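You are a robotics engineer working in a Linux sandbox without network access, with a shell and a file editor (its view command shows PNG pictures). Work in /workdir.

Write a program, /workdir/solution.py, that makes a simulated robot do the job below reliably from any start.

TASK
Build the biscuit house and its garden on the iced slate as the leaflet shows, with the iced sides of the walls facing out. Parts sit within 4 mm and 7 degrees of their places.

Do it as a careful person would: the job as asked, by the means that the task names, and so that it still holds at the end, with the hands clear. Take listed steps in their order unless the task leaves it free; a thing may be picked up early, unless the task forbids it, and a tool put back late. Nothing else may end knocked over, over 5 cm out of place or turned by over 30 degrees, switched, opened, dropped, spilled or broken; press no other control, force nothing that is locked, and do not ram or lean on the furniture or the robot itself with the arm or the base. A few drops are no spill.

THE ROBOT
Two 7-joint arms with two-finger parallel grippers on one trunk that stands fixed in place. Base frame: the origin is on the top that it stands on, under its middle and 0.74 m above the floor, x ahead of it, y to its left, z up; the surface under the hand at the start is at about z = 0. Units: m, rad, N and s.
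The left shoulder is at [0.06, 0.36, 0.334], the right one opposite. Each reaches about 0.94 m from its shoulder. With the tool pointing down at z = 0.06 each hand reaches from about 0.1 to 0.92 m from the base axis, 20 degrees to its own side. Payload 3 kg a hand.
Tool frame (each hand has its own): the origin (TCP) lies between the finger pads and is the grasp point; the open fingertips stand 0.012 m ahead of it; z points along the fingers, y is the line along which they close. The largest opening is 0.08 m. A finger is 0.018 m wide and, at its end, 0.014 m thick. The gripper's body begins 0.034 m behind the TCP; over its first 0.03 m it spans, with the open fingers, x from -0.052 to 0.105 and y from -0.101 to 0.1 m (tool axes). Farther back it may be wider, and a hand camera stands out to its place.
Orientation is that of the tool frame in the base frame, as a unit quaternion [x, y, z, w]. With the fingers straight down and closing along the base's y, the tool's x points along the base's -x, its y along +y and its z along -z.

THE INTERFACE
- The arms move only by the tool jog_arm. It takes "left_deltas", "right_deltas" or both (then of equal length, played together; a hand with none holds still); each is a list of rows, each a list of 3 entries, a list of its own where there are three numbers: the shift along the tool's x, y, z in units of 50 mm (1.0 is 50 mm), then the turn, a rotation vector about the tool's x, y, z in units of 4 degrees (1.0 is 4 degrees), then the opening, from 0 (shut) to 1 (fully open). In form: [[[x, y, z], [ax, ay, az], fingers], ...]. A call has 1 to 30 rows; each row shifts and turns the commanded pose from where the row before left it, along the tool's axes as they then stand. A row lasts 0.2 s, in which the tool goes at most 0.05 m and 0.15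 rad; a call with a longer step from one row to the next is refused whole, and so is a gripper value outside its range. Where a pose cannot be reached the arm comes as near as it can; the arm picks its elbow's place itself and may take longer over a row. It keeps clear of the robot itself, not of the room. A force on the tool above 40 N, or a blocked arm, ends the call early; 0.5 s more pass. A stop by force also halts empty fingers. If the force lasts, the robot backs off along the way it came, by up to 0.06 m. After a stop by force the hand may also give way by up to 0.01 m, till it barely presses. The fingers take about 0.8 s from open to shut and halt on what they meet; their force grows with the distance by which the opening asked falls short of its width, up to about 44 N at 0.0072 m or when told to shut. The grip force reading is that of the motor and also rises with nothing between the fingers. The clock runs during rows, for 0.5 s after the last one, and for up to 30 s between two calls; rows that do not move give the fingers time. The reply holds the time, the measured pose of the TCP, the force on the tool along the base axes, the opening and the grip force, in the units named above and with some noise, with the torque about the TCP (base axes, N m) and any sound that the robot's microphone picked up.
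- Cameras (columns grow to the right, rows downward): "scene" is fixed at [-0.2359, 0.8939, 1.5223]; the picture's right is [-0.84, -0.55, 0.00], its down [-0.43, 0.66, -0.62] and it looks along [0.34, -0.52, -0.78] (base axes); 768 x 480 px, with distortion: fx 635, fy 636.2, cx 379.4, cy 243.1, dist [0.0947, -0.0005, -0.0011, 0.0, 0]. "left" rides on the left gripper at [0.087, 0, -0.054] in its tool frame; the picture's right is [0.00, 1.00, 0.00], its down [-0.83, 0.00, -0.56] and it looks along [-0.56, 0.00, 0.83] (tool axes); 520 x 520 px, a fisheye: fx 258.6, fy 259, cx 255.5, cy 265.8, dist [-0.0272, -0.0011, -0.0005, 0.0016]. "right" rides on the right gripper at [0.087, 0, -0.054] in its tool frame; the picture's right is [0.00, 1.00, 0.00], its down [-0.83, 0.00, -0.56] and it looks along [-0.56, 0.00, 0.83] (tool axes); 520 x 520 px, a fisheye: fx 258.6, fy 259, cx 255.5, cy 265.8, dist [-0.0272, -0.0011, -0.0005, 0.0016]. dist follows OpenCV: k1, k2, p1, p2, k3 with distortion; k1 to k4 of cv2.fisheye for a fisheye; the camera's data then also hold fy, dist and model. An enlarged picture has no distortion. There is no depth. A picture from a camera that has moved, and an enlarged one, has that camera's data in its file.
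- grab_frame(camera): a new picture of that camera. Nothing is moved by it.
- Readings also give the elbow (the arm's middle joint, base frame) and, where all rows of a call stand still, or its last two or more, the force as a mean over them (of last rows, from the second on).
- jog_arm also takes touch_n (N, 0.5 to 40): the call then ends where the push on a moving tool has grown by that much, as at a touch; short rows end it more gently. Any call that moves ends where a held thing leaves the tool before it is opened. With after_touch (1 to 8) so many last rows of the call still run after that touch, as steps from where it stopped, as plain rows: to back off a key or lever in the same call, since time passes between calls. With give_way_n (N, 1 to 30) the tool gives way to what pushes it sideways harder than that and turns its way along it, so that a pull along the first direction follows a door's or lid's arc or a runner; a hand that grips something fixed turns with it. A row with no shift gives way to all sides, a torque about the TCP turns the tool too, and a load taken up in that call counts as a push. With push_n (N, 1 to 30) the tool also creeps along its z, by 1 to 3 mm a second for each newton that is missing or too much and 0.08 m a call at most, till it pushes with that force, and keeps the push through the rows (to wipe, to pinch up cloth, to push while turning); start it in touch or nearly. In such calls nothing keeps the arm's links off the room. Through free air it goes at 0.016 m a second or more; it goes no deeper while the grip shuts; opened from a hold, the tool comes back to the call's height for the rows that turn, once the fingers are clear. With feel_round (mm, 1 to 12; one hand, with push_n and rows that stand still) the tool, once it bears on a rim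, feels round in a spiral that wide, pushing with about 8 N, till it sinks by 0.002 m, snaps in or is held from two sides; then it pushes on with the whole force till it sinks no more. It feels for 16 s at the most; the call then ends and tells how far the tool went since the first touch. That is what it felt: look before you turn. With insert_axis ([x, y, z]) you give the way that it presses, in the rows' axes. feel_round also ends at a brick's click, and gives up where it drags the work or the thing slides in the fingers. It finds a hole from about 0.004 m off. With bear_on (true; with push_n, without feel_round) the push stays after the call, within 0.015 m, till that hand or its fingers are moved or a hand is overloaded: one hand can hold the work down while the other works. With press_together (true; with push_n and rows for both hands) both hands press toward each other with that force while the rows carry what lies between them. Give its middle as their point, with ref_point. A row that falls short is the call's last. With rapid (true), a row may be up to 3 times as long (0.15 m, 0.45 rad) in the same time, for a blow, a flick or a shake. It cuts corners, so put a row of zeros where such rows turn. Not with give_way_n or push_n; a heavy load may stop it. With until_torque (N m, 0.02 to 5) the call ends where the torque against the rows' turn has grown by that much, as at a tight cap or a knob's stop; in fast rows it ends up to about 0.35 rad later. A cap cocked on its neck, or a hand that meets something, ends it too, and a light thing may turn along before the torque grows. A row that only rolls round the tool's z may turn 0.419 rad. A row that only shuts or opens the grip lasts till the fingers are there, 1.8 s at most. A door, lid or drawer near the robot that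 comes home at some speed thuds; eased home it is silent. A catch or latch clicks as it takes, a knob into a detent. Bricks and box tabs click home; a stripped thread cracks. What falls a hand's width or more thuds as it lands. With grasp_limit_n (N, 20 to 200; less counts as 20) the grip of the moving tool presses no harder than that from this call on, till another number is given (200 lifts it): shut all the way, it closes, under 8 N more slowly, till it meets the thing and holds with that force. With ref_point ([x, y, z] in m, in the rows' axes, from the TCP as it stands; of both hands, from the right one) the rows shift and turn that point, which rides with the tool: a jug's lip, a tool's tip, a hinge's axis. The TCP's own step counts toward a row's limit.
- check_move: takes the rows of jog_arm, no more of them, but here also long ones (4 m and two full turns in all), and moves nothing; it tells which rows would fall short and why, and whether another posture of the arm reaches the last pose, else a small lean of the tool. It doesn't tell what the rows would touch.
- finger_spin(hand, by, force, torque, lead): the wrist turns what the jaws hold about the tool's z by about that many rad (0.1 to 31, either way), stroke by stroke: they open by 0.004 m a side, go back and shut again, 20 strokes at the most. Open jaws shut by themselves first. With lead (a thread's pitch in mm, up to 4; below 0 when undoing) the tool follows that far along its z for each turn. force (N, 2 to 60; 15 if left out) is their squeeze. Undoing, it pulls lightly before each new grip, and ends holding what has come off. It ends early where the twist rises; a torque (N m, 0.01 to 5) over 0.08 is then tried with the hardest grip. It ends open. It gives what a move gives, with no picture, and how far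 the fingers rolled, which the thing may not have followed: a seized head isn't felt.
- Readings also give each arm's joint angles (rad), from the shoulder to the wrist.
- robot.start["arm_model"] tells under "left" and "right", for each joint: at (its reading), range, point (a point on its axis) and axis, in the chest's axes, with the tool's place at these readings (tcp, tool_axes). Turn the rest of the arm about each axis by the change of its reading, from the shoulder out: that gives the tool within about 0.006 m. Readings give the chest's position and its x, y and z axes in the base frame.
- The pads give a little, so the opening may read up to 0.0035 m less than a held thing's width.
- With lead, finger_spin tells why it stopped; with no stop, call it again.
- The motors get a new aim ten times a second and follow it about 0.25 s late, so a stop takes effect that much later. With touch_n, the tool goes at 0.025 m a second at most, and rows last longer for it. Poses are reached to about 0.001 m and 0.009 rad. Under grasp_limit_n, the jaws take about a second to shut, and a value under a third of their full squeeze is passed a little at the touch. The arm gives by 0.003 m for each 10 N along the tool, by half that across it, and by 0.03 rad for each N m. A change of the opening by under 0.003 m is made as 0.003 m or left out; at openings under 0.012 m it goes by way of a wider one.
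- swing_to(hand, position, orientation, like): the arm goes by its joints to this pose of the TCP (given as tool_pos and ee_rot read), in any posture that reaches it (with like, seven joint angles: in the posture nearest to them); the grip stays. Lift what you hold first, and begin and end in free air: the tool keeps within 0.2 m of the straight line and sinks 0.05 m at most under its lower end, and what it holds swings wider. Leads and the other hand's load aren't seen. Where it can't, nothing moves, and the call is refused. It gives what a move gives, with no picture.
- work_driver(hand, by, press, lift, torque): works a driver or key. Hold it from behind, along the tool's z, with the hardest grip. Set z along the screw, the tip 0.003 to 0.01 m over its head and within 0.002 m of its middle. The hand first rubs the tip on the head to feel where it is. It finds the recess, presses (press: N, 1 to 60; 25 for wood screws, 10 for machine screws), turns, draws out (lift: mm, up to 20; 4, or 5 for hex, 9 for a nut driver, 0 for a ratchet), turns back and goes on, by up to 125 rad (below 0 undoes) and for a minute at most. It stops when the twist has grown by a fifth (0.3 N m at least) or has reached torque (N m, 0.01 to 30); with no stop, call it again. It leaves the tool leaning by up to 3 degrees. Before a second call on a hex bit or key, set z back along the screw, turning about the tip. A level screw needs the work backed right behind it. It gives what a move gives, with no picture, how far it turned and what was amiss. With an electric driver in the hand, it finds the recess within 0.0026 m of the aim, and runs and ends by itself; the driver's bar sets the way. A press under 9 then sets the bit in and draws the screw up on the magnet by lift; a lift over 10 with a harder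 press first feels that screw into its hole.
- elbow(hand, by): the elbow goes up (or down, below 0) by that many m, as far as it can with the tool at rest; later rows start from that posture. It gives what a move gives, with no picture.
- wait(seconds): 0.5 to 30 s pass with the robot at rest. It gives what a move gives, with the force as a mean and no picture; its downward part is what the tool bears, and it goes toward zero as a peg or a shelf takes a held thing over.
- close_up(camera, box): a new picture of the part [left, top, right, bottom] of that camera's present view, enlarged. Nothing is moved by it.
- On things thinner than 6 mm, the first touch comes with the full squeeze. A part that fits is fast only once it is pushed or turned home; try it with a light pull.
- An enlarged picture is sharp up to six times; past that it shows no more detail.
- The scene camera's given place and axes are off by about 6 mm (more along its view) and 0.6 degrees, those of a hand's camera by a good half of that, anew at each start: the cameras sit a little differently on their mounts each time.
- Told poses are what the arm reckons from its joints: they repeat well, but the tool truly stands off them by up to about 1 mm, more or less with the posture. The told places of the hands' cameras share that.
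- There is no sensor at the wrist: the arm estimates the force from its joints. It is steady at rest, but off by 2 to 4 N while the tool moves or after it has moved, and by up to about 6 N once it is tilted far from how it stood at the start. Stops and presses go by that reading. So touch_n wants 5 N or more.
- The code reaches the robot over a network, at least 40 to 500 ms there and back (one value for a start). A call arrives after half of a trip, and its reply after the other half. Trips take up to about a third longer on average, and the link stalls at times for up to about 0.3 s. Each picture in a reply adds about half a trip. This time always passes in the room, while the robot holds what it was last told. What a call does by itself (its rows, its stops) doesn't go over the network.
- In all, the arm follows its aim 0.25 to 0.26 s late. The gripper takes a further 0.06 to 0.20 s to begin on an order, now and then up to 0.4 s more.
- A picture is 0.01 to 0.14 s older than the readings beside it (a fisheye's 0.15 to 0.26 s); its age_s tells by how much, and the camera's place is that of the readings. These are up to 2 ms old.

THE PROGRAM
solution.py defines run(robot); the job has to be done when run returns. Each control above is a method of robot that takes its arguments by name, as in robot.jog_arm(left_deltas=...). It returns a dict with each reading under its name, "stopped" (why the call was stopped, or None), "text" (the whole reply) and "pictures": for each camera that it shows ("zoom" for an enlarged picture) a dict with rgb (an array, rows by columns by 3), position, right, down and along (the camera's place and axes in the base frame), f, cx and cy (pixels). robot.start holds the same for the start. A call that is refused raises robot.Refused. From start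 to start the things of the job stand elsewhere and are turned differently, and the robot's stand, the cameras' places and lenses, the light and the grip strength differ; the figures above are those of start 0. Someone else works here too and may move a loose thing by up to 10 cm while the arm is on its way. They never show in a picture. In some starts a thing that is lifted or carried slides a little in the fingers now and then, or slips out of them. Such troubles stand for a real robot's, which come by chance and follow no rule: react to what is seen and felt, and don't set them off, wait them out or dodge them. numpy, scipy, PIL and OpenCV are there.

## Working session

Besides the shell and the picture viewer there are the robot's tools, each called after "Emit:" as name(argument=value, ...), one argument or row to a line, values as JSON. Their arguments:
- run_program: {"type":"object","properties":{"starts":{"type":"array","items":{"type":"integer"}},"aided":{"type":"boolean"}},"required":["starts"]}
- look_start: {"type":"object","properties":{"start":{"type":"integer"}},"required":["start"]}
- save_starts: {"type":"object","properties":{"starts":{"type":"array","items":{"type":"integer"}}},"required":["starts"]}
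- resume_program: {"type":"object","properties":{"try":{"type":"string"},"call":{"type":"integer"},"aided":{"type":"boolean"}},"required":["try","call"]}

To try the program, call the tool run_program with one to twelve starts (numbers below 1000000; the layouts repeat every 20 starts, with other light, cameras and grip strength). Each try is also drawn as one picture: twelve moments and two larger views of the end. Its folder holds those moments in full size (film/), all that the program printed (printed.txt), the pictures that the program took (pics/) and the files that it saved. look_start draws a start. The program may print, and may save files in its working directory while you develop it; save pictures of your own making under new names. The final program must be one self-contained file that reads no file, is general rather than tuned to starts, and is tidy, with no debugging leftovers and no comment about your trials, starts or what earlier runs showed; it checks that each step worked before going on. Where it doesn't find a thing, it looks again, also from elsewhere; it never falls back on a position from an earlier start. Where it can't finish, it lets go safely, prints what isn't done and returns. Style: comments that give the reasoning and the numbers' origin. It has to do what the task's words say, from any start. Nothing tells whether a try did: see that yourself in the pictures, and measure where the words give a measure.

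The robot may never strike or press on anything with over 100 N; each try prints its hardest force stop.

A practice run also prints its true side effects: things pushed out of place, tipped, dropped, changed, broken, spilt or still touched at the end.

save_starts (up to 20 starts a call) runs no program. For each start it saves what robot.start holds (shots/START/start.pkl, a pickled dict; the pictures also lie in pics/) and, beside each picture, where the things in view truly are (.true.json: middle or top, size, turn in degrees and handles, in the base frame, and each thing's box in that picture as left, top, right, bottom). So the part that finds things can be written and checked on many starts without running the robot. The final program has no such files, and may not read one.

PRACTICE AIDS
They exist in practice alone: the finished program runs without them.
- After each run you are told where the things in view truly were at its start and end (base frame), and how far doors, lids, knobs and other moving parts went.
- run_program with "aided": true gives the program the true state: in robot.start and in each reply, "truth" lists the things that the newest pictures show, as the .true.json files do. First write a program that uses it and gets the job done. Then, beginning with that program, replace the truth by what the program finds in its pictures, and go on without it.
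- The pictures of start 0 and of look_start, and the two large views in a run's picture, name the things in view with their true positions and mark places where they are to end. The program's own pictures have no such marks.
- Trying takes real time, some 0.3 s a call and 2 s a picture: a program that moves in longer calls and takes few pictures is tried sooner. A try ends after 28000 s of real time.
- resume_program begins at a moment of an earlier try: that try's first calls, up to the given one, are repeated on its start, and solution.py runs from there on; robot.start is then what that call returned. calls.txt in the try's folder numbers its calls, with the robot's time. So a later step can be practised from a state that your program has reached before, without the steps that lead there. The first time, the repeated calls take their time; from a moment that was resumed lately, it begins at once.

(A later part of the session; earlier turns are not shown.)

```bash
cd /workdir && ls -la . src dev runs && wc -l src/*.py && cat src/a_head.py src/b_shapes.py
```

```text
.:
total 72
drwxr-xr-x  8 agent agent  4096 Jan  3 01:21 .
drwxr-xr-x 22 root  root   4096 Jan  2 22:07 ..
drwxr-xr-x  2 agent agent  4096 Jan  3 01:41 dev
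drwxr-xr-x  2 agent agent  4096 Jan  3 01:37 pics
drwxr-xr-x 17 agent agent  4096 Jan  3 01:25 runs
drwxr-xr-x 22 agent agent  4096 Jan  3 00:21 shots
-rw-r--r--  1 agent agent 39820 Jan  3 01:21 solution.py
drwxr-xr-x  2 agent agent  4096 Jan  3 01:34 src
drwxr-xr-x  3 agent agent  4096 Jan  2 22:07 start0

dev:
total 132
drwxr-xr-x 2 agent agent 4096 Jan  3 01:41 .
drwxr-xr-x 8 agent agent 4096 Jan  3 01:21 ..
-rw-r--r-- 1 agent agent 3530 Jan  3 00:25 base.py
-rw-r--r-- 1 agent agent  352 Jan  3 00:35 cal6.npy
-rw-r--r-- 1 agent agent  678 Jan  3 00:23 e1.py
-rw-r--r-- 1 agent agent 1958 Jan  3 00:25 e2.py
-rw-r--r-- 1 agent agent 1371 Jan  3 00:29 e3.py
-rw-r--r-- 1 agent agent 1414 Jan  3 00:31 e4.py
-rw-r--r-- 1 agent agent 3532 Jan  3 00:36 e5.py
-rw-r--r-- 1 agent agent 2132 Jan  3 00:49 e6.py
-rw-r--r-- 1 agent agent 1787 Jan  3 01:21 e7.py
-rw-r--r-- 1 agent agent 1867 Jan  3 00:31 kin.py
-rw-r--r-- 1 agent agent 4139 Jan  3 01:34 lib.py
-rw-r--r-- 1 agent agent  963 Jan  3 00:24 mont.py
-rw-r--r-- 1 agent agent 3219 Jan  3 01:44 o1
-rw-r--r-- 1 agent agent 3020 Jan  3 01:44 o2
-rw-r--r-- 1 agent agent  363 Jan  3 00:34 t1.py
-rw-r--r-- 1 agent agent  700 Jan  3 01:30 t10.py
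-rw-r--r-- 1 agent agent  690 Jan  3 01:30 t11.py
-rw-r--r-- 1 agent agent 2062 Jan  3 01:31 t12.py
-rw-r--r-- 1 agent agent  457 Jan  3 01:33 t13.py
-rw-r--r-- 1 agent agent  784 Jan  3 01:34 t14.py
-rw-r--r-- 1 agent agent 1583 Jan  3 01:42 t15.py
-rw-r--r-- 1 agent agent 1068 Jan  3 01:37 t16.py
-rw-r--r-- 1 agent agent  442 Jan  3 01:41 t17.py
-rw-r--r-- 1 agent agent 3022 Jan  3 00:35 t2.py
-rw-r--r-- 1 agent agent  886 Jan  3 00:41 t3.py
-rw-r--r-- 1 agent agent  825 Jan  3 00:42 t4.py
-rw-r--r-- 1 agent agent  615 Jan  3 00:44 t5.py
-rw-r--r-- 1 agent agent 2372 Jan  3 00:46 t6.py
-rw-r--r-- 1 agent agent 4633 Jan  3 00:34 vis.py

runs:
total 68
drwxr-xr-x 17 agent agent 4096 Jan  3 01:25 .
drwxr-xr-x  8 agent agent 4096 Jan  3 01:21 ..
drwxr-xr-x  3 agent agent 4096 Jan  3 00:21 002_start1
drwxr-xr-x  4 agent agent 4096 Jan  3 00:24 003_start0
drwxr-xr-x  4 agent agent 4096 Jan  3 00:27 004_start0
drwxr-xr-x  4 agent agent 4096 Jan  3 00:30 005_start0
drwxr-xr-x  4 agent agent 4096 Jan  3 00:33 006_start0
drwxr-xr-x  4 agent agent 4096 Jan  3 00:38 007_start0
drwxr-xr-x  4 agent agent 4096 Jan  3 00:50 008_start0
drwxr-xr-x  4 agent agent 4096 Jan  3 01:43 009_start0
drwxr-xr-x  4 agent agent 4096 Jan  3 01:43 009_start11
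drwxr-xr-x  4 agent agent 4096 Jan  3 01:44 010_start13
drwxr-xr-x  4 agent agent 4096 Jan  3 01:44 010_start19
drwxr-xr-x  4 agent agent 4096 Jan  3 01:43 010_start34
drwxr-xr-x  4 agent agent 4096 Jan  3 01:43 010_start57
drwxr-xr-x  4 agent agent 4096 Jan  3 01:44 010_start62
drwxr-xr-x  4 agent agent 4096 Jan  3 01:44 010_start83

src:
total 88
drwxr-xr-x 2 agent agent  4096 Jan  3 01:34 .
drwxr-xr-x 8 agent agent  4096 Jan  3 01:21 ..
-rw-r--r-- 1 agent agent  2272 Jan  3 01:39 a_head.py
-rw-r--r-- 1 agent agent 13986 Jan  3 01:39 b_shapes.py
-rw-r--r-- 1 agent agent  5485 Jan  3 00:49 c_kin.py
-rw-r--r-- 1 agent agent  6864 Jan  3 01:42 d_view.py
-rw-r--r-- 1 agent agent  5337 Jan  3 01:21 e_arm.py
-rw-r--r-- 1 agent agent  9547 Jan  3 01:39 f_slate.py
-rw-r--r-- 1 agent agent 14322 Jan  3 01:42 g_parts.py
-rw-r--r-- 1 agent agent  7564 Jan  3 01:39 h_paths.py
   90 src/a_head.py
  279 src/b_shapes.py
   99 src/c_kin.py
  142 src/d_view.py
  108 src/e_arm.py
  185 src/f_slate.py
  267 src/g_parts.py
  157 src/h_paths.py
 1327 total
"""Builds the biscuit house and its garden on the iced slate, in the leaflet's order.

The hand cameras are first calibrated on the slate. Every part is then found by its colour,
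measured by fitting its outline, taken with a grasp that suits both its rack and its place,
measured again in the fingers together with the slate, and lowered under a force guard.
Lengths are in m, angles in rad, poses are 4x4 matrices in the base frame.
"""
import functools
import itertools
import math
from math import pi, radians

import cv2
import numpy as np
from numpy.linalg import inv, norm
from scipy.optimize import least_squares
from scipy.spatial.transform import Rotation

HANDS = ("left", "right")
OTHER = {"left": "right", "right": "left"}
X, Y, Z = np.eye(3)


class Trouble(Exception):
    """A step did not work; the caller looks again and retries, or gives the part up."""


def note(*words):
    pass


# ---------------------------------------------------------------- poses

def shift(x=0.0, y=0.0, z=0.0):
    T = np.eye(4)
    T[:3, 3] = x, y, z
    return T


def turn(rotvec):
    T = np.eye(4)
    T[:3, :3] = Rotation.from_rotvec(rotvec).as_matrix()
    return T


def planar(x, y, z, yaw=0.0):
    return shift(x, y, z) @ turn(yaw * Z)


def raised(pose, height):
    return shift(z=height) @ pose


def apply(T, points):
    return np.asarray(points, float) @ T[:3, :3].T + T[:3, 3]


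def rotvec_of(T):
    return Rotation.from_matrix(T[:3, :3]).as_rotvec()


def yaw_of(T):
    return math.atan2(T[1, 0], T[0, 0])


def unit(v):
    return v / (norm(v, axis=-1, keepdims=True) + 1e-12)


def tool_down(heading, lean=0.0):
    """Fingers down, the camera looking along `heading`; a lean above 0 tips the wrist that way."""
    return turn(heading * Z) @ turn((pi + lean) * Y)


def nudge(six):
    """The pose for a shift (first three numbers) and a rotation vector (last three)."""
    return shift(*six[:3]) @ turn(six[3:])


def blend(A, B, share):
    """The pose that lies so far on the straight way from A to B."""
    T = A @ turn(share * rotvec_of(inv(A) @ B))
    T[:3, 3] += share * (B[:3, 3] - A[:3, 3])
    return T


def apart(A, B):
    """Distance and angle between two poses."""
    return norm(A[:3, 3] - B[:3, 3]), norm(rotvec_of(inv(A) @ B))


# ---------------------------------------------------------------- solids, for clearance and sight

class Solids:
    """Boxes and upright cylinders: a pose, half sizes and a flag for round ones each."""

    def __init__(self, poses=(), halves=(), rounds=()):
        self.poses = np.reshape(poses, (-1, 4, 4))
        self.halves = np.reshape(halves, (-1, 3))
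        self.rounds = np.array(rounds, bool)

    def __add__(self, other):
        return Solids(np.r_[self.poses, other.poses], np.r_[self.halves, other.halves],
                      np.r_[self.rounds, other.rounds])

    def at(self, T):
        return Solids(T @ self.poses, self.halves, self.rounds)

    def only(self, keep):
        return Solids(self.poses[keep], self.halves[keep], self.rounds[keep])

    def near(self, point, reach):
        return self.only(self.distances(point[None])[:, 0] < reach)

    def beyond(self, point, reach):
        return self.only(self.distances(point[None])[:, 0] >= reach)

    def _local(self, points):
        return (points - self.poses[:, None, :3, 3]) @ self.poses[:, :3, :3]

    def distances(self, points):
        """Signed distance of every point (columns) from every solid (rows)."""
        local = np.abs(self._local(points))
        local[self.rounds, :, 0] = np.hypot(local[self.rounds, :, 0], local[self.rounds, :, 1])
        local[self.rounds, :, 1] = 0
        over = local - self.halves[:, None]
        x, y, z = over[..., 0], over[..., 1], over[..., 2]
        out = np.sqrt(np.maximum(x, 0) ** 2 + np.maximum(y, 0) ** 2 + np.maximum(z, 0) ** 2)
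        return out + np.minimum(np.maximum(np.maximum(x, y), z), 0)

    def distance(self, points):
        flat = np.reshape(points, (-1, 3))
        return self.distances(flat).min(0, initial=1.0).reshape(np.shape(points)[:-1])

    def hide(self, eye, points, grow=0.001):
        """Which points are hidden from the eye (slab test; the last 2 mm of a ray don't count)."""
        start = self._local(eye[None])
        step = self._local(points - 0.002 * unit(points - eye)) - start + 1e-12
        half = self.halves[:, None] + grow
        a, b = (-half - start) / step, (half - start) / step
        enter, leave = np.minimum(a, b).max(2), np.maximum(a, b).min(2)
        return ((enter < leave) & (enter < 1) & (leave > 0)).any(0)

    def skin(self, spacing):
        """Points all over the solids' faces."""
        out = []
        for T, half, is_round in zip(self.poses, self.halves, self.rounds):
            axes = [np.linspace(-1, 1, int(2 * h / spacing) + 2) for h in half]
            grid = np.stack(np.meshgrid(*axes), -1).reshape(-1, 3)
            grid = grid[np.abs(grid).max(1) > 0.999]
            if is_round:
                grid[:, :2] /= np.maximum(norm(grid[:, :2], axis=1, keepdims=True), 1)
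            out.append(apply(T, grid * half))
        return np.concatenate(out)


def box(x, y, z, is_round=False):
    """A box from its ranges; a single number r stands for -r to r."""
    spans = np.array([(-s, s) if np.isscalar(s) else sorted(s) for s in (x, y, z)], float)
    return Solids([shift(*spans.mean(1))], [np.diff(spans)[:, 0] / 2], [is_round])


def post(radius, z):
    return box(radius, radius, z, True)


def union(solids):
    return sum(solids, Solids())


# The hand in its tool frame, measured on one hand with the other's camera. It lies within the
# robot's data (body from 0.034 behind the TCP, x -0.052 to 0.105, y +-0.101).
PALM = box(0.024, 0.101, (-0.034, -0.055)) + box(0.031, 0.102, (-0.055, -0.100))
HAND_BODY = union([
    PALM,
    box((-0.053, -0.024), 0.019, (-0.042, -0.084)),                             # box on its back
    box((0.074, 0.110), 0.016, (-0.046, -0.084)),                               # camera
    box((0.030, 0.075), 0.010, (-0.066, -0.100)),                               # camera stalk
    box(0.046, 0.095, (-0.100, -0.150))])                                       # flange
PAD_MIDDLE, PAD_END = 0.0035, 0.012     # the pads run from -0.005 to 0.012 along the tool
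MAX_GAP = 0.08


def fingers(gap):
    """Both fingers: a pad 16 mm thick, then a shank that slants outwards."""
    steps = [(0.009, 0.0, 0.016, (-0.005, PAD_END)), (0.010, 0.008, 0.022, (-0.014, -0.005)),
             (0.011, 0.011, 0.027, (-0.034, -0.014))]
    return union(box(x, (side * (gap / 2 + a), side * (gap / 2 + b)), z)
                 for side in (1, -1) for x, a, b, z in steps)


BODY_SKIN = HAND_BODY.skin(0.009)
COARSE_BODY_SKIN = HAND_BODY.skin(0.035)


# ---------------------------------------------------------------- the parts

class Mesh:
    """Lofts (stacks of anticlockwise rings) with points along their edges, to predict outlines."""

    def __init__(self, lofts, spacing=0.002):
        self.faces = []
        for rings in map(np.array, lofts):
            self.faces += [rings[0][::-1], rings[-1]]
            for low, high in zip(rings, rings[1:]):
                self.faces += [np.array([low[i - 1], low[i], high[i], high[i - 1]])
                               for i in range(len(low))]
        edges = {}
        for face in self.faces:
            normal = unit(np.cross(face, np.roll(face, -1, 0)).sum(0))
            for a, b in zip(face, np.roll(face, -1, 0)):
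                edges.setdefault(tuple(sorted([tuple(a), tuple(b)])), []).append(normal)
        rows = []
        for (a, b), normals in edges.items():
            a, b = np.array(a), np.array(b)
            n = max(1, round(norm(b - a) / spacing))
            rows += [[a + (b - a) * (i + 0.5) / n, unit(b - a), *normals] for i in range(n)]
        self.points, self.tangents, self.normals_a, self.normals_b = np.swapaxes(rows, 0, 1)


def lathe(profile, section=(1.0,) * 24):
    """Rings for (radius, height) pairs; `section` scales the radius round the circle."""
    angles = np.arange(len(section)) * 2 * pi / len(section)
    ring = np.c_[np.cos(angles) * section, np.sin(angles) * section, 0 * angles]
    return [r * ring + z * Z for r, z in profile]


def slab(right_half, thickness):
    """An upright biscuit from the right half of its outline (x, z)."""
    outline = list(right_half) + [(-x, z) for x, z in reversed(right_half) if x > 0]
    return [[(x, y, z) for x, z in outline] for y in (thickness / 2, -thickness / 2)]


class Kind:
    """What is known of one sort of part. Its frame has the origin under its middle and z up;
    the icing of a wall or gable is on its -y side.

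    grips: (heading, point between the pads, width there). turns: the angles about its z that
    leave it looking the same. leans: those of the tool, in degrees, that suit it. rack: what holds
    it on its board, at the height `rest`; a part without one may lie about anywhere.
    """

    def __init__(self, name, colours, lofts, solids, grips, turns, leans, rack=None, rest=0.010):
        self.name, self.colours, self.mesh, self.solids = name, colours, Mesh(lofts), solids
        self.grips, self.turns, self.leans = grips, turns, np.radians(leans)
        self.is_loose, self.is_round = rack is None, len(turns) > 6
        self.rack, self.rest = rack or Solids(), rest
        self.skin = solids.skin(0.012)
        self.middle = (self.mesh.points.max(0) + self.mesh.points.min(0)) / 2
        self.radius = norm(self.mesh.points - self.middle, axis=1).max()
        # It is looked for near its top, where neighbours hide least of it.
        self.slice = 0.008 if self.is_loose else 0.8 * self.mesh.points[:, 2].max()


def around(n):
    return np.arange(n) * 2 * pi / n


def grips(headings, height, width, x=0.0):
    return [(h, np.array([x, 0.0, height]), width) for h in headings]


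def rails(half_length):
    return box(half_length, 0.009, (0, 0.008))


# All sizes below were read off close-ups from several sides, to about 0.3 mm.
ROOF_PITCH = radians(35)
GABLE_OUTLINE = [(0.050, 0), (0.050, 0.036), (0.065, 0.0445), (0.0695, 0.051), (0.0655, 0.0545),
                 (0.0605, 0.048), (0.003, 0.088)]
GABLE_SOLIDS = union([box(0.050, 0.0035, (0, 0.055)), box(0.0695, 0.0035, (0.040, 0.0545))] + [
    box((0, side * 0.069), 0.0035, (-0.030, 0)).at(shift(z=0.089) @ turn(side * ROOF_PITCH * Y))
    for side in (1, -1)])
FENCE_OUTLINE = [(0.025, 0)] + [(0.025 - 0.00625 * i, 0.032 if i % 2 else 0.027) for i in range(5)]
STAR_SECTION = (1.0, 0.925, 0.832, 0.795, 0.832, 0.925) * 6     # every 10 degrees, a point on +x
STAR_THICKNESS = 0.011
TIP_SECTION = (1.0, 0.88) * 8
ALONG_X = turn(pi / 2 * Y)
WIDE_LEANS = range(-30, 50, 10)


def gable(name):
    return Kind(name, "biscuit", [slab(GABLE_OUTLINE, 0.007)], GABLE_SOLIDS,
                grips(around(2), 0.078, 0.007), [0.0], (0, 15, -15), rails(0.03))


def star(name, radius):
    # It is taken across two valleys, where flat pads centre it.
    return Kind(name, "green", [lathe([(radius, 0), (radius, STAR_THICKNESS)], STAR_SECTION)],
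                post(0.92 * radius, (0, STAR_THICKNESS)),
                grips(around(6), 0.0105, 1.73 * radius), around(6), WIDE_LEANS)


DOOR_GABLE, WINDOW_GABLE = gable("door gable"), gable("round window gable")
WALL = Kind("wall", "biscuit", [slab([(0.046, 0), (0.046, 0.052)], 0.007)], box(0.046, 0.0035, (0, 0.052)),
            grips(around(2), 0.046, 0.007), [0.0], (0, 10, 20), rails(0.03))
ROOF = Kind("roof", "chocolate",
            [[[(0.035, -0.066, z), (0.035, 0.066, z), (-0.035, 0.066, z), (-0.035, -0.066, z)]
              for z in (0, 0.006)]],
            box(0.035, 0.066, (0, 0.006)) + post(0.009, (0.006, 0.026)),
            grips(around(8), 0.017, 0.018), around(2), (0,), Solids(), rest=0.018)
ROLL = Kind("wafer roll", "wafer",
            [[apply(shift(z=0.007) @ ALONG_X, r) for r in lathe([(0.007, -0.06), (0.007, 0.06)])]],
            post(0.007, (-0.06, 0.06)).at(shift(z=0.007) @ ALONG_X),
            [g for x in (0, -0.015, 0.015) for g in grips(around(2), 0.0105, 0.014, x)], around(2), WIDE_LEANS,
            union(box(0.004, 0.013, (-0.007, 0.005)).at(shift(x)) for x in (-0.04, 0.04)), rest=0.017)
STICK = Kind("chocolate stick", "chocolate", [lathe([(0.004, 0), (0.004, 0.071), (0.003, 0.072)])],
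             post(0.004, (0, 0.072)), grips(around(12), 0.058, 0.008), around(12), (0,), post(0.011, (0, 0.015)))
STARS = [star("large star", 0.0285), star("medium star", 0.0235), star("small star", 0.0185),
         star("tiny star", 0.0135)]
TIP = Kind("meringue tip", "meringue",
           [lathe([(0.0103, 0), (0.0103, 0.016)], TIP_SECTION), lathe([(0.0095, 0.0161), (0.001, 0.033)])],
           post(0.010, (0, 0.020)) + post(0.006, (0.020, 0.033)),
           grips(around(16), 0.0105, 0.020), around(16), WIDE_LEANS)
SNOWMAN = Kind("snowman", "sugar red chocolate",
               [lathe([(0.0135, 0), (0.0135, 0.018), (0.011, 0.023), (0.010, 0.026), (0.010, 0.0365),
                       (0.0078, 0.040), (0.007, 0.0401), (0.006, 0.048)])],
               post(0.0135, (0, 0.024)) + post(0.010, (0.024, 0.040)) + post(0.007, (0.040, 0.048)),
               grips(around(12), 0.035, 0.020), around(12), WIDE_LEANS)
# A fence is taken by its ends: across its faces the palm would reach over the roof.
FENCE = Kind("fence", "wafer", [slab(FENCE_OUTLINE, 0.006)], box(0.025, 0.003, (0, 0.032)),
             grips((pi / 2, -pi / 2), 0.021, 0.050), around(2), WIDE_LEANS, rails(0.018))

# The slate's frame: origin under its middle, x along its long side, the fences on its -y side.
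SLATE_HALF, SLATE_TOP = (0.130, 0.100), 0.012
ICING_HALF, ICING_TOP = (0.125, 0.095), 0.015
HOUSE, FLOOR_HALF, RAIL_TOP = (-0.042, 0.026), (0.0425, 0.046), 0.025
SOCKET, SOCKET_TOP, SOCKET_BORE = (0.090, 0.030), 0.028, 0.00435
RING, RING_TOP = (0.085, -0.062), 0.021
FENCE_SLOTS, FENCE_RAIL_TOP = [(-0.088, -0.080), (0.004, -0.080)], 0.023
SLATE_SOLIDS = union([box(*SLATE_HALF, (0, ICING_TOP)),
                      box(0.056, 0.059, (ICING_TOP, RAIL_TOP)).at(shift(*HOUSE)),
                      post(0.011, (ICING_TOP, SOCKET_TOP)).at(shift(*SOCKET)),
                      post(0.019, (ICING_TOP, RING_TOP)).at(shift(*RING))]
                     + [box(0.031, 0.009, (ICING_TOP, FENCE_RAIL_TOP)).at(shift(*s)) for s in FENCE_SLOTS])
BOARD_HALF, BOARD_TOP = (0.140, 0.130), 0.010


class Place:
    """Where a part belongs on the slate. Its foot is lined up `entry` above that pose, and it is
    let go `drop` above it."""

    def __init__(self, kind, pose, entry, drop=0.0):
        self.kind, self.pose, self.entry, self.drop = kind, pose, entry, drop
        self.part = None


def leaflet():
    """The places in the order of the leaflet's steps 2 to 10 (step 1 is the slate itself)."""
    house = shift(*HOUSE, ICING_TOP)
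    # The gables' grooves run from 46 to 54 mm off the middle and are chamfered on the outside only.
    steps = [[Place(WINDOW_GABLE, house @ planar(0, 0.0503, 0, pi), 0.010),
              Place(DOOR_GABLE, house @ planar(0, -0.0503, 0), 0.010)],
             # A wall first has to pass between the gables, whose edges are 60 mm high there.
             [Place(WALL, house @ planar(side * 0.0465, 0, 0, side * pi / 2), 0.061) for side in (1, -1)],
             # A roof's lower edge rests in the corner of the gables' hooks.
             [Place(ROOF, house @ shift(side * 0.0605, 0, 0.048) @ turn(side * ROOF_PITCH * Y)
                    @ shift(-side * 0.035), 0.008) for side in (1, -1)],
             # The roll lies in the notch between the roofs; the fingertips must stay above them.
             [Place(ROLL, house @ planar(0, 0, 0.0888, pi / 2), 0.008, 0.0045)],
             [Place(STICK, shift(*SOCKET, ICING_TOP), SOCKET_TOP - ICING_TOP)]]
    stick_top = ICING_TOP + 0.072
    for i, kind in enumerate(STARS + [TIP]):
        height = SOCKET_TOP + i * STAR_THICKNESS
        steps.append([Place(kind, shift(*SOCKET, height), stick_top - height)])
    steps.append([Place(SNOWMAN, shift(*RING, ICING_TOP), RING_TOP - ICING_TOP)]
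                 + [Place(FENCE, shift(*s, ICING_TOP), FENCE_RAIL_TOP - ICING_TOP) for s in FENCE_SLOTS])
    return steps
```

```bash
cd /workdir && cat src/c_kin.py src/d_view.py src/e_arm.py
```

```text
# ---------------------------------------------------------------- the arms' kinematics

# Link vectors with all joints at zero, from robot.start["arm_model"]; the left arm counts its
# joints 1, 3, 5 and 7 the other way round.
UPPER_ARM, FOREARM, WRIST = np.array([[0.0825, 0, 0.316], [-0.0825, 0, 0.384], [-0.088, 0, 0.207]])
SENSE = {"left": np.array([-1, 1, -1, 1, -1, 1, -1.0]), "right": np.ones(7)}
# Spheres round the links: (frame, x, y, z, radius). Frames: 0 base, 1 shoulder, 2 upper arm,
# 3 elbow, 4 forearm (from the wrist), 5 wrist.
LINK_SPHERES = np.array([
    (0, 0, 0, -0.28, 0.085), (0, -0.07, 0, -0.28, 0.08), (0, 0, 0, -0.18, 0.065), (0, 0, 0, -0.09, 0.072),
    (1, 0, 0.07, 0, 0.06), (1, 0, -0.07, 0, 0.06),
    (2, 0, 0, 0.09, 0.07), (2, 0, 0, 0.17, 0.063), (2, 0.02, 0, 0.25, 0.065),
    (3, 0, 0.055, 0, 0.058), (3, 0, -0.055, 0, 0.058),
    (4, 0, 0, -0.29, 0.062), (4, 0, 0, -0.21, 0.062), (4, 0, 0.035, -0.11, 0.06), (4, 0, -0.035, -0.11, 0.06),
    (4, 0, 0.07, 0, 0.055), (4, 0, -0.07, 0, 0.055),
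    (5, 0, 0, 0, 0.056), (5, -0.088, 0, -0.02, 0.052), (5, -0.088, 0, 0.05, 0.048)])
RADII = LINK_SPHERES[:, 4]
TRUNK_LINKS, FOREARM_LINKS, WRIST_LINKS, MOVING_LINKS = slice(0, 9), slice(11, 13), slice(15, 20), slice(6, 20)
# The robot's camera mast between the arms: its clamp, its pole and its head.
MAST = union([box((-0.06, 0.08), 0.05, (0, 0.11)), post(0.03, (0, 0.9)).at(shift(-0.015)),
              box(0.12, 0.12, (0.82, 1.1))])


def spin(axis, angles):
    return Rotation.from_rotvec(np.reshape(angles, (-1, 1)) * axis).as_matrix()


class Kinematics:
    def __init__(self, hand, start):
        model = start["arm_model"][hand]
        self.sense = SENSE[hand]
        self.low, self.high = np.transpose(model["range"])
        self.shoulder = np.add(model["point"][0], start["chest position"])

    def forward(self, joints):
        """Tool poses and the centres of the link spheres, for one posture in each row."""
        q = (np.atleast_2d(joints) * self.sense).T
        R1 = spin(Z, q[0])
        R3 = R1 @ spin(Y, q[1]) @ spin(Z, q[2])
        R4 = R3 @ spin(Y, q[3])
        R5 = R4 @ spin(Z, q[4])
        R6 = R5 @ spin(Y, q[5])
        elbow = self.shoulder + R3 @ UPPER_ARM
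        wrist = elbow + R4 @ FOREARM
        tools = np.tile(np.eye(4), (len(R1), 1, 1))
        tools[:, :3, :3], tools[:, :3, 3] = R6 @ spin(Z, q[6]), wrist + R6 @ WRIST
        frames = [(spin(Z, 0 * q[0]), self.shoulder), (R1, self.shoulder), (R3, self.shoulder),
                  (R3, elbow), (R5, wrist), (R6, wrist)]
        spheres = [frames[int(s[0])][0] @ s[1:4] + frames[int(s[0])][1] for s in LINK_SPHERES]
        return tools, np.stack(spheres, 1)

    def postures(self, T, steps=140):
        """All postures that reach T. With joint 7 sampled, the other six follow in closed form:
        the wrist's distance gives joint 4, its direction in the hand 5 and 6, the rest 1 to 3."""
        q7 = np.linspace(self.low[6], self.high[6], steps) * self.sense[6]
        R6 = T[:3, :3] @ spin(Z, -q7)
        wrist = T[:3, 3] - R6 @ WRIST - self.shoulder
        cosine = ((wrist ** 2).sum(1) - UPPER_ARM @ UPPER_ARM - FOREARM @ FOREARM) \
            / (2 * norm(UPPER_ARM) * norm(FOREARM))
        q4 = np.arccos(np.clip(cosine, -1, 1)) + math.atan2(UPPER_ARM[0], UPPER_ARM[2]) \
            - math.atan2(FOREARM[0], FOREARM[2])
        in_forearm = -(UPPER_ARM @ spin(Y, q4) + FOREARM)
        in_hand = -np.einsum("ni,nij->nj", wrist, R6)
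        sine = -in_hand[:, 1] / in_forearm[:, 0]
        solvable = (np.abs(cosine) < 1) & (np.abs(sine) < 1)
        first = np.arcsin(np.clip(sine, -1, 1))
        found = []
        for q5 in (first, np.copysign(pi, first) - first):
            q6 = np.arctan2(in_forearm[:, 0] * np.cos(q5), in_forearm[:, 2]) \
                - np.arctan2(in_hand[:, 0], in_hand[:, 2])
            q6 = (q6 + pi / 2) % (2 * pi) - pi / 2
            R3 = R6 @ spin(Y, -q6) @ spin(Z, -q5) @ spin(Y, -q4)
            for s in (1, -1):
                found.append(np.stack([np.arctan2(s * R3[:, 1, 2], s * R3[:, 0, 2]),
                                       s * np.arccos(np.clip(R3[:, 2, 2], -1, 1)),
                                       np.arctan2(s * R3[:, 2, 1], -s * R3[:, 2, 0]),
                                       q4, q5, q6, q7], 1)[solvable])
        found = np.concatenate(found) * self.sense
        return found[self.slack(found) > 0]

    def slack(self, joints):
        """How far each posture is from the nearest joint stop."""
        return np.minimum(joints - self.low, self.high - joints).min(-1)

    def self_clearance(self, tools, spheres):
        """How far hand and wrist stay from the same arm's column, upper arm and forearm."""
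        skin = COARSE_BODY_SKIN @ np.swapaxes(tools[:, :3, :3], 1, 2) + tools[:, None, :3, 3]
        return np.min([gap_between(skin, 0.0, spheres[:, TRUNK_LINKS], RADII[TRUNK_LINKS]),
                       gap_between(skin, 0.0, spheres[:, FOREARM_LINKS], RADII[FOREARM_LINKS]),
                       gap_between(spheres[:, WRIST_LINKS], RADII[WRIST_LINKS, None],
                                   spheres[:, TRUNK_LINKS], RADII[TRUNK_LINKS])], 0)


def gap_between(a, radii_a, b, radii_b):
    """The least gap between two sets of spheres, for each posture."""
    square = (a ** 2).sum(-1)[..., None] + (b ** 2).sum(-1)[..., None, :] - 2 * a @ np.swapaxes(b, -1, -2)
    return (np.sqrt(np.maximum(square, 0)) - radii_a - radii_b).min((-1, -2))


# ---------------------------------------------------------------- pictures

IMAGE_CIRCLE = 270      # px; the fisheye's picture is black beyond about 285
FISHEYE_OFFSET = (-0.4, -0.13)      # px; by this much it differs from its own enlargements

# Colours with the icing taken as white: log(R/G), log(G/B) and log(G), then the spread of each.
# They were measured on the parts and the bench under several lights, and hardly differ between those.
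COLOURS = {"biscuit": ((0.44, 0.49, -0.8), (0.06, 0.08, 0.5)),
           "wafer": ((0.22, 0.47, -0.4), (0.05, 0.05, 0.4)),
           "chocolate": ((0.31, 0.18, -1.4), (0.07, 0.08, 0.35)),
           "green": ((-0.22, 0.67, -0.7), (0.08, 0.16, 0.6)),
           "meringue": ((0.08, 0.53, -0.4), (0.04, 0.09, 0.5)),
           "sugar": ((0.02, 0.04, -0.3), (0.07, 0.06, 0.45)),
           "red": ((1.0, -0.02, -1.2), (0.3, 0.12, 0.6)),
           "board": ((0.155, 0.28, -0.5), (0.035, 0.04, 0.5)),
           "table": ((0.24, 0.33, -0.6), (0.035, 0.045, 0.5))}


class Lens:
    """A hand camera's projection: the fisheye, or the plain pinhole of an enlarged picture."""

    def __init__(self, picture):
        self.focal = np.array([picture["f"], picture.get("fy", picture["f"])])
        self.centre = np.array([picture["cx"], picture["cy"]])
        self.size = np.array(picture["rgb"].shape[1::-1])
        self.bend = None
        if picture.get("model") == "fisheye":
            self.bend = np.r_[picture["dist"][::-1], 1]
            self.centre += FISHEYE_OFFSET

    def project(self, local):
        if self.bend is None:
            return self.centre + self.focal * local[..., :2] / np.maximum(local[..., 2:], 1e-3)
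        side = norm(local[..., :2], axis=-1, keepdims=True) + 1e-12
        angle = np.arctan2(side, local[..., 2:])
        return self.centre + self.focal * local[..., :2] * angle * np.polyval(self.bend, angle ** 2) / side

    def rays(self, pixels):
        flat = (pixels - self.centre) / self.focal
        if self.bend is None:
            return unit(np.concatenate([flat, np.ones_like(flat[..., :1])], -1))
        angle = bent = norm(flat, axis=-1, keepdims=True)
        for _ in range(5):
            angle = bent / np.polyval(self.bend, angle ** 2)
        return np.concatenate([unit(flat) * np.sin(angle), np.cos(angle)], -1)

    def covers(self, pixels, margin=2):
        inside = ((pixels > margin) & (pixels < self.size - 1 - margin)).all(-1)
        return inside if self.bend is None else inside & (norm(pixels - self.centre, axis=-1) < IMAGE_CIRCLE)


def camera_pose(picture):
    T = shift(*picture["position"])
    T[:3, :3] = Rotation.from_matrix(np.c_[picture["right"], picture["down"], picture["along"]]).as_matrix()
    return T


def sample(image, pixels):
    """The image at these pixels, interpolated. (OpenCV takes 32767 points a row at most.)"""
    flat = np.float32(pixels).reshape(-1, 2)
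    rows = np.resize(flat, (len(flat) // 4096 + 1, 4096, 2))
    values = cv2.remap(image, rows, None, cv2.INTER_LINEAR, borderMode=cv2.BORDER_REPLICATE)
    return values.reshape(-1, *image.shape[2:])[:len(flat)].reshape(pixels.shape[:-1] + image.shape[2:])


class View:
    """A picture with its camera, and the robot's own bodies as they stood when it was taken."""

    def __init__(self, picture, eye, robot_bodies):
        self.rgb, self.lens, self.eye, self.robot_bodies = picture["rgb"], Lens(picture), eye, robot_bodies
        self.told = camera_pose(picture)
        self.tool = self.told @ inv(eye.mount)

    @property
    def camera(self):
        return self.told @ self.eye.correction

    @property
    def position(self):
        return self.camera[:3, 3]

    def open_pixels(self):
        """1 where the picture shows the room, 0 where the robot is in the way."""
        coarse = np.stack(np.meshgrid(*(np.arange(2.5, n, 6) for n in self.lens.size)), -1)
        rays = self.lens.rays(coarse.reshape(-1, 2)) @ self.camera[:3, :3].T
        ends = self.position + rays * np.minimum(1, self.position[2] / np.maximum(-rays[:, 2:], 1e-3))
        hidden = self.robot_bodies.hide(self.position, ends, 0.002).reshape(coarse.shape[:2])
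        return np.float32(np.kron(~hidden, np.ones((6, 6))))

    def colour_odds(self):
        """For each colour, how likely each pixel is to be of it rather than of any other."""
        smooth = cv2.GaussianBlur(np.float32(self.rgb), (0, 0), 0.7)
        r, g, b = cv2.split(np.log((smooth + 2) / self.eye.white))
        tints = cv2.merge([r - g, g - b, g])
        burnt = smooth[..., [0, 1, 1]] > 249       # there the true numbers may be any amount higher
        density = {}
        for name, (mean, spread) in COLOURS.items():
            off = (tints - np.float32(mean)) / np.float32(spread)
            off[burnt & (off < 0)] *= 0.3
            density[name] = np.exp(-0.5 * np.einsum("ijk,ijk->ij", off, off)) / np.float32(np.prod(spread))
        total = sum(density.values()) + 15      # the rest: a colour that is none of these
        yellow = density["wafer"] + density["meringue"]
        for name in ("wafer", "meringue"):      # only their red tells these two apart
            density[name] = np.where(burnt[..., 0], yellow, density[name])
        return {name: np.uint8(255 * d / total) for name, d in density.items()}

    def likeness(self, colours):
        return sum(np.float32(self.colour_odds[name]) for name in colours.split()) / 255

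    def project(self, points):
        camera = self.camera
        return self.lens.project((points - camera[:3, 3]) @ camera[:3, :3])

    def is_open(self, pixels):
        return self.lens.covers(pixels) & (sample(self.open_pixels, pixels) > 0.5)

    def pixel_size(self, point):
        """What one pixel measures at that point."""
        return norm(point - self.position) / self.lens.focal[0]

    def sees(self, points, solids=Solids()):
        return self.lens.covers(self.project(points)) & ~(self.robot_bodies + solids).hide(self.position, points)


class Eye:
    """A hand camera: where it is said to sit on the tool, and what calibration adds to that."""

    def __init__(self, picture, tool):
        self.lens, self.mount = Lens(picture), inv(tool) @ camera_pose(picture)
        self.correction = np.eye(4)
        self.white = np.ones(3, np.float32)

    def box_round(self, points, tool):
        """The square of the fisheye's picture that holds these points; 90 px is the sharpest."""
        pixels = self.lens.project(apply(inv(tool @ self.mount @ self.correction), points))
        low, high = pixels.min(0), pixels.max(0)
        half = np.clip((high - low).max() / 2 + 4, 45, self.lens.size.min() / 2)
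        middle = np.clip((low + high) / 2, half, self.lens.size - half)
        return [int(v) for v in np.r_[middle - half, middle + half]]

# ---------------------------------------------------------------- the robot's controls

ROW_SHIFT, ROW_TURN = 0.05, radians(4)      # the units of jog_arm's rows
FAST, SLOW, CREEP = 0.03, 0.004, 0.001      # m per row of 0.2 s
GUARD = 7.0         # N; the force reading wanders by up to 4 N while the arm moves
GRIP_FORCE = 20     # N; the gentlest grip there is, as everything here is food


class Arm:
    """One arm's state and its moves. Moves are made relative to the measured pose, which takes
    out the offset of about 1 mm between the commanded pose and the reached one."""

    def __init__(self, hand, robot, arms):
        self.hand, self.robot, self.arms = hand, robot, arms
        self.kinematics = Kinematics(hand, robot.start)
        self.read(robot.start)
        self.eye = Eye(robot.start["pictures"][hand], self.pose)
        self.opening = self.gap
        self.load = None        # the part in the fingers
        self.grasp = None       # the tool's pose in that part's frame

    @property
    def other(self):
        return self.arms[OTHER[self.hand]]

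    def read(self, reply):
        if self.hand + "_tool_pos" in reply:
            self.pose = shift(*reply[self.hand + "_tool_pos"])
            self.pose[:3, :3] = Rotation.from_quat(reply[self.hand + "_ee_rot"]).as_matrix()
            self.joints = np.array(reply[self.hand + "_joint angles"], float)
            self.gap = float(reply[self.hand + "_finger_gap"])

    def call(self, control, **arguments):
        reply = getattr(self.robot, control)(**arguments)
        for arm in self.arms.values():
            arm.read(reply)
        return reply

    def bodies(self, joints=None):
        """Hand and links as solids; a link's sphere becomes a cube a little smaller than it."""
        tools, spheres = self.kinematics.forward(self.joints if joints is None else joints)
        links = Solids([shift(*c) for c in spheres[0]], np.outer(0.9 * RADII, np.ones(3)), 0 * RADII)
        return (HAND_BODY + fingers(self.gap)).at(tools[0]) + links

    def rows(self, poses, pace):
        """Rows along straight pieces through these poses; a turn counts with a lever of 0.1 m."""
        rows, last = [], self.pose
        for start, end in zip([self.pose] + poses, poses):
            length, angle = apart(start, end)
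            count = math.ceil(max(length / pace, angle / min(10 * pace, 0.14), 1e-6))
            for i in range(1, count + 1):
                pose = blend(start, end, i / count)
                step, last = inv(last) @ pose, pose
                rows.append([(step[:3, 3] / ROW_SHIFT).tolist(), (rotvec_of(step) / ROW_TURN).tolist(),
                             self.opening / MAX_GAP])
        return rows

    def can_reach(self, *poses):
        rows = self.rows(list(poses), FAST)[:30]
        return "fall short" not in self.call("check_move", **{self.hand + "_deltas": rows})["text"]

    def move(self, *poses, pace=FAST, guard=None):
        """Goes through the poses; tells whether it got to the last one without being stopped."""
        rows = self.rows(list(poses), pace)
        options = {"touch_n": guard} if guard else {}
        for first in range(0, len(rows), 30):
            reply = self.call("jog_arm", **{self.hand + "_deltas": rows[first:first + 30]}, **options)
            if reply["stopped"]:
                note("stopped", self.hand, reply["stopped"], np.round(self.pose[:3, 3] - poses[-1][:3, 3], 4))
                return False
        length, angle = apart(self.pose, poses[-1])
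        return length < 0.006 and angle < radians(3)

    def settle(self, pose, within=0.0003):
        """Removes what is left of the error; the joints stick and slip by about 0.3 mm."""
        for _ in range(4):
            length, angle = apart(self.pose, pose)
            if length < within and angle < radians(0.25):
                break
            self.move(pose, pace=SLOW)

    def swing(self, joints):
        """Goes to a posture by the joints; tells whether it arrived."""
        pose = self.kinematics.forward(joints)[0][0]
        try:
            self.call("swing_to", hand=self.hand, position=pose[:3, 3].tolist(), like=joints.tolist(),
                      orientation=Rotation.from_matrix(pose[:3, :3]).as_quat().tolist())
        except self.robot.Refused as refusal:
            note("refused", refusal)
            return False
        return apart(self.pose, pose)[0] < 0.01

    def set_fingers(self, opening):
        self.opening = float(np.clip(opening, 0, MAX_GAP))
        still = [[0, 0, 0], [0, 0, 0], self.opening / MAX_GAP]
        self.call("jog_arm", **{self.hand + "_deltas": [still] * 4}, grasp_limit_n=GRIP_FORCE)

    def snap(self, points=None):
        """A picture, enlarged to these points unless they fill most of the fisheye anyway."""
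        box = None if points is None else self.eye.box_round(points, self.pose)
        if box is None or box[2] - box[0] > 300:
            picture = self.call("grab_frame", camera=self.hand)["pictures"][self.hand]
        else:
            picture = self.call("close_up", camera=self.hand, box=box)["pictures"]["zoom"]
        own_hand = (PALM + fingers(self.gap)).at(self.pose)
        return View(picture, self.eye, own_hand + self.bodies().beyond(self.pose[:3, 3], 0.25) + MAST
                    + self.other.bodies())
```

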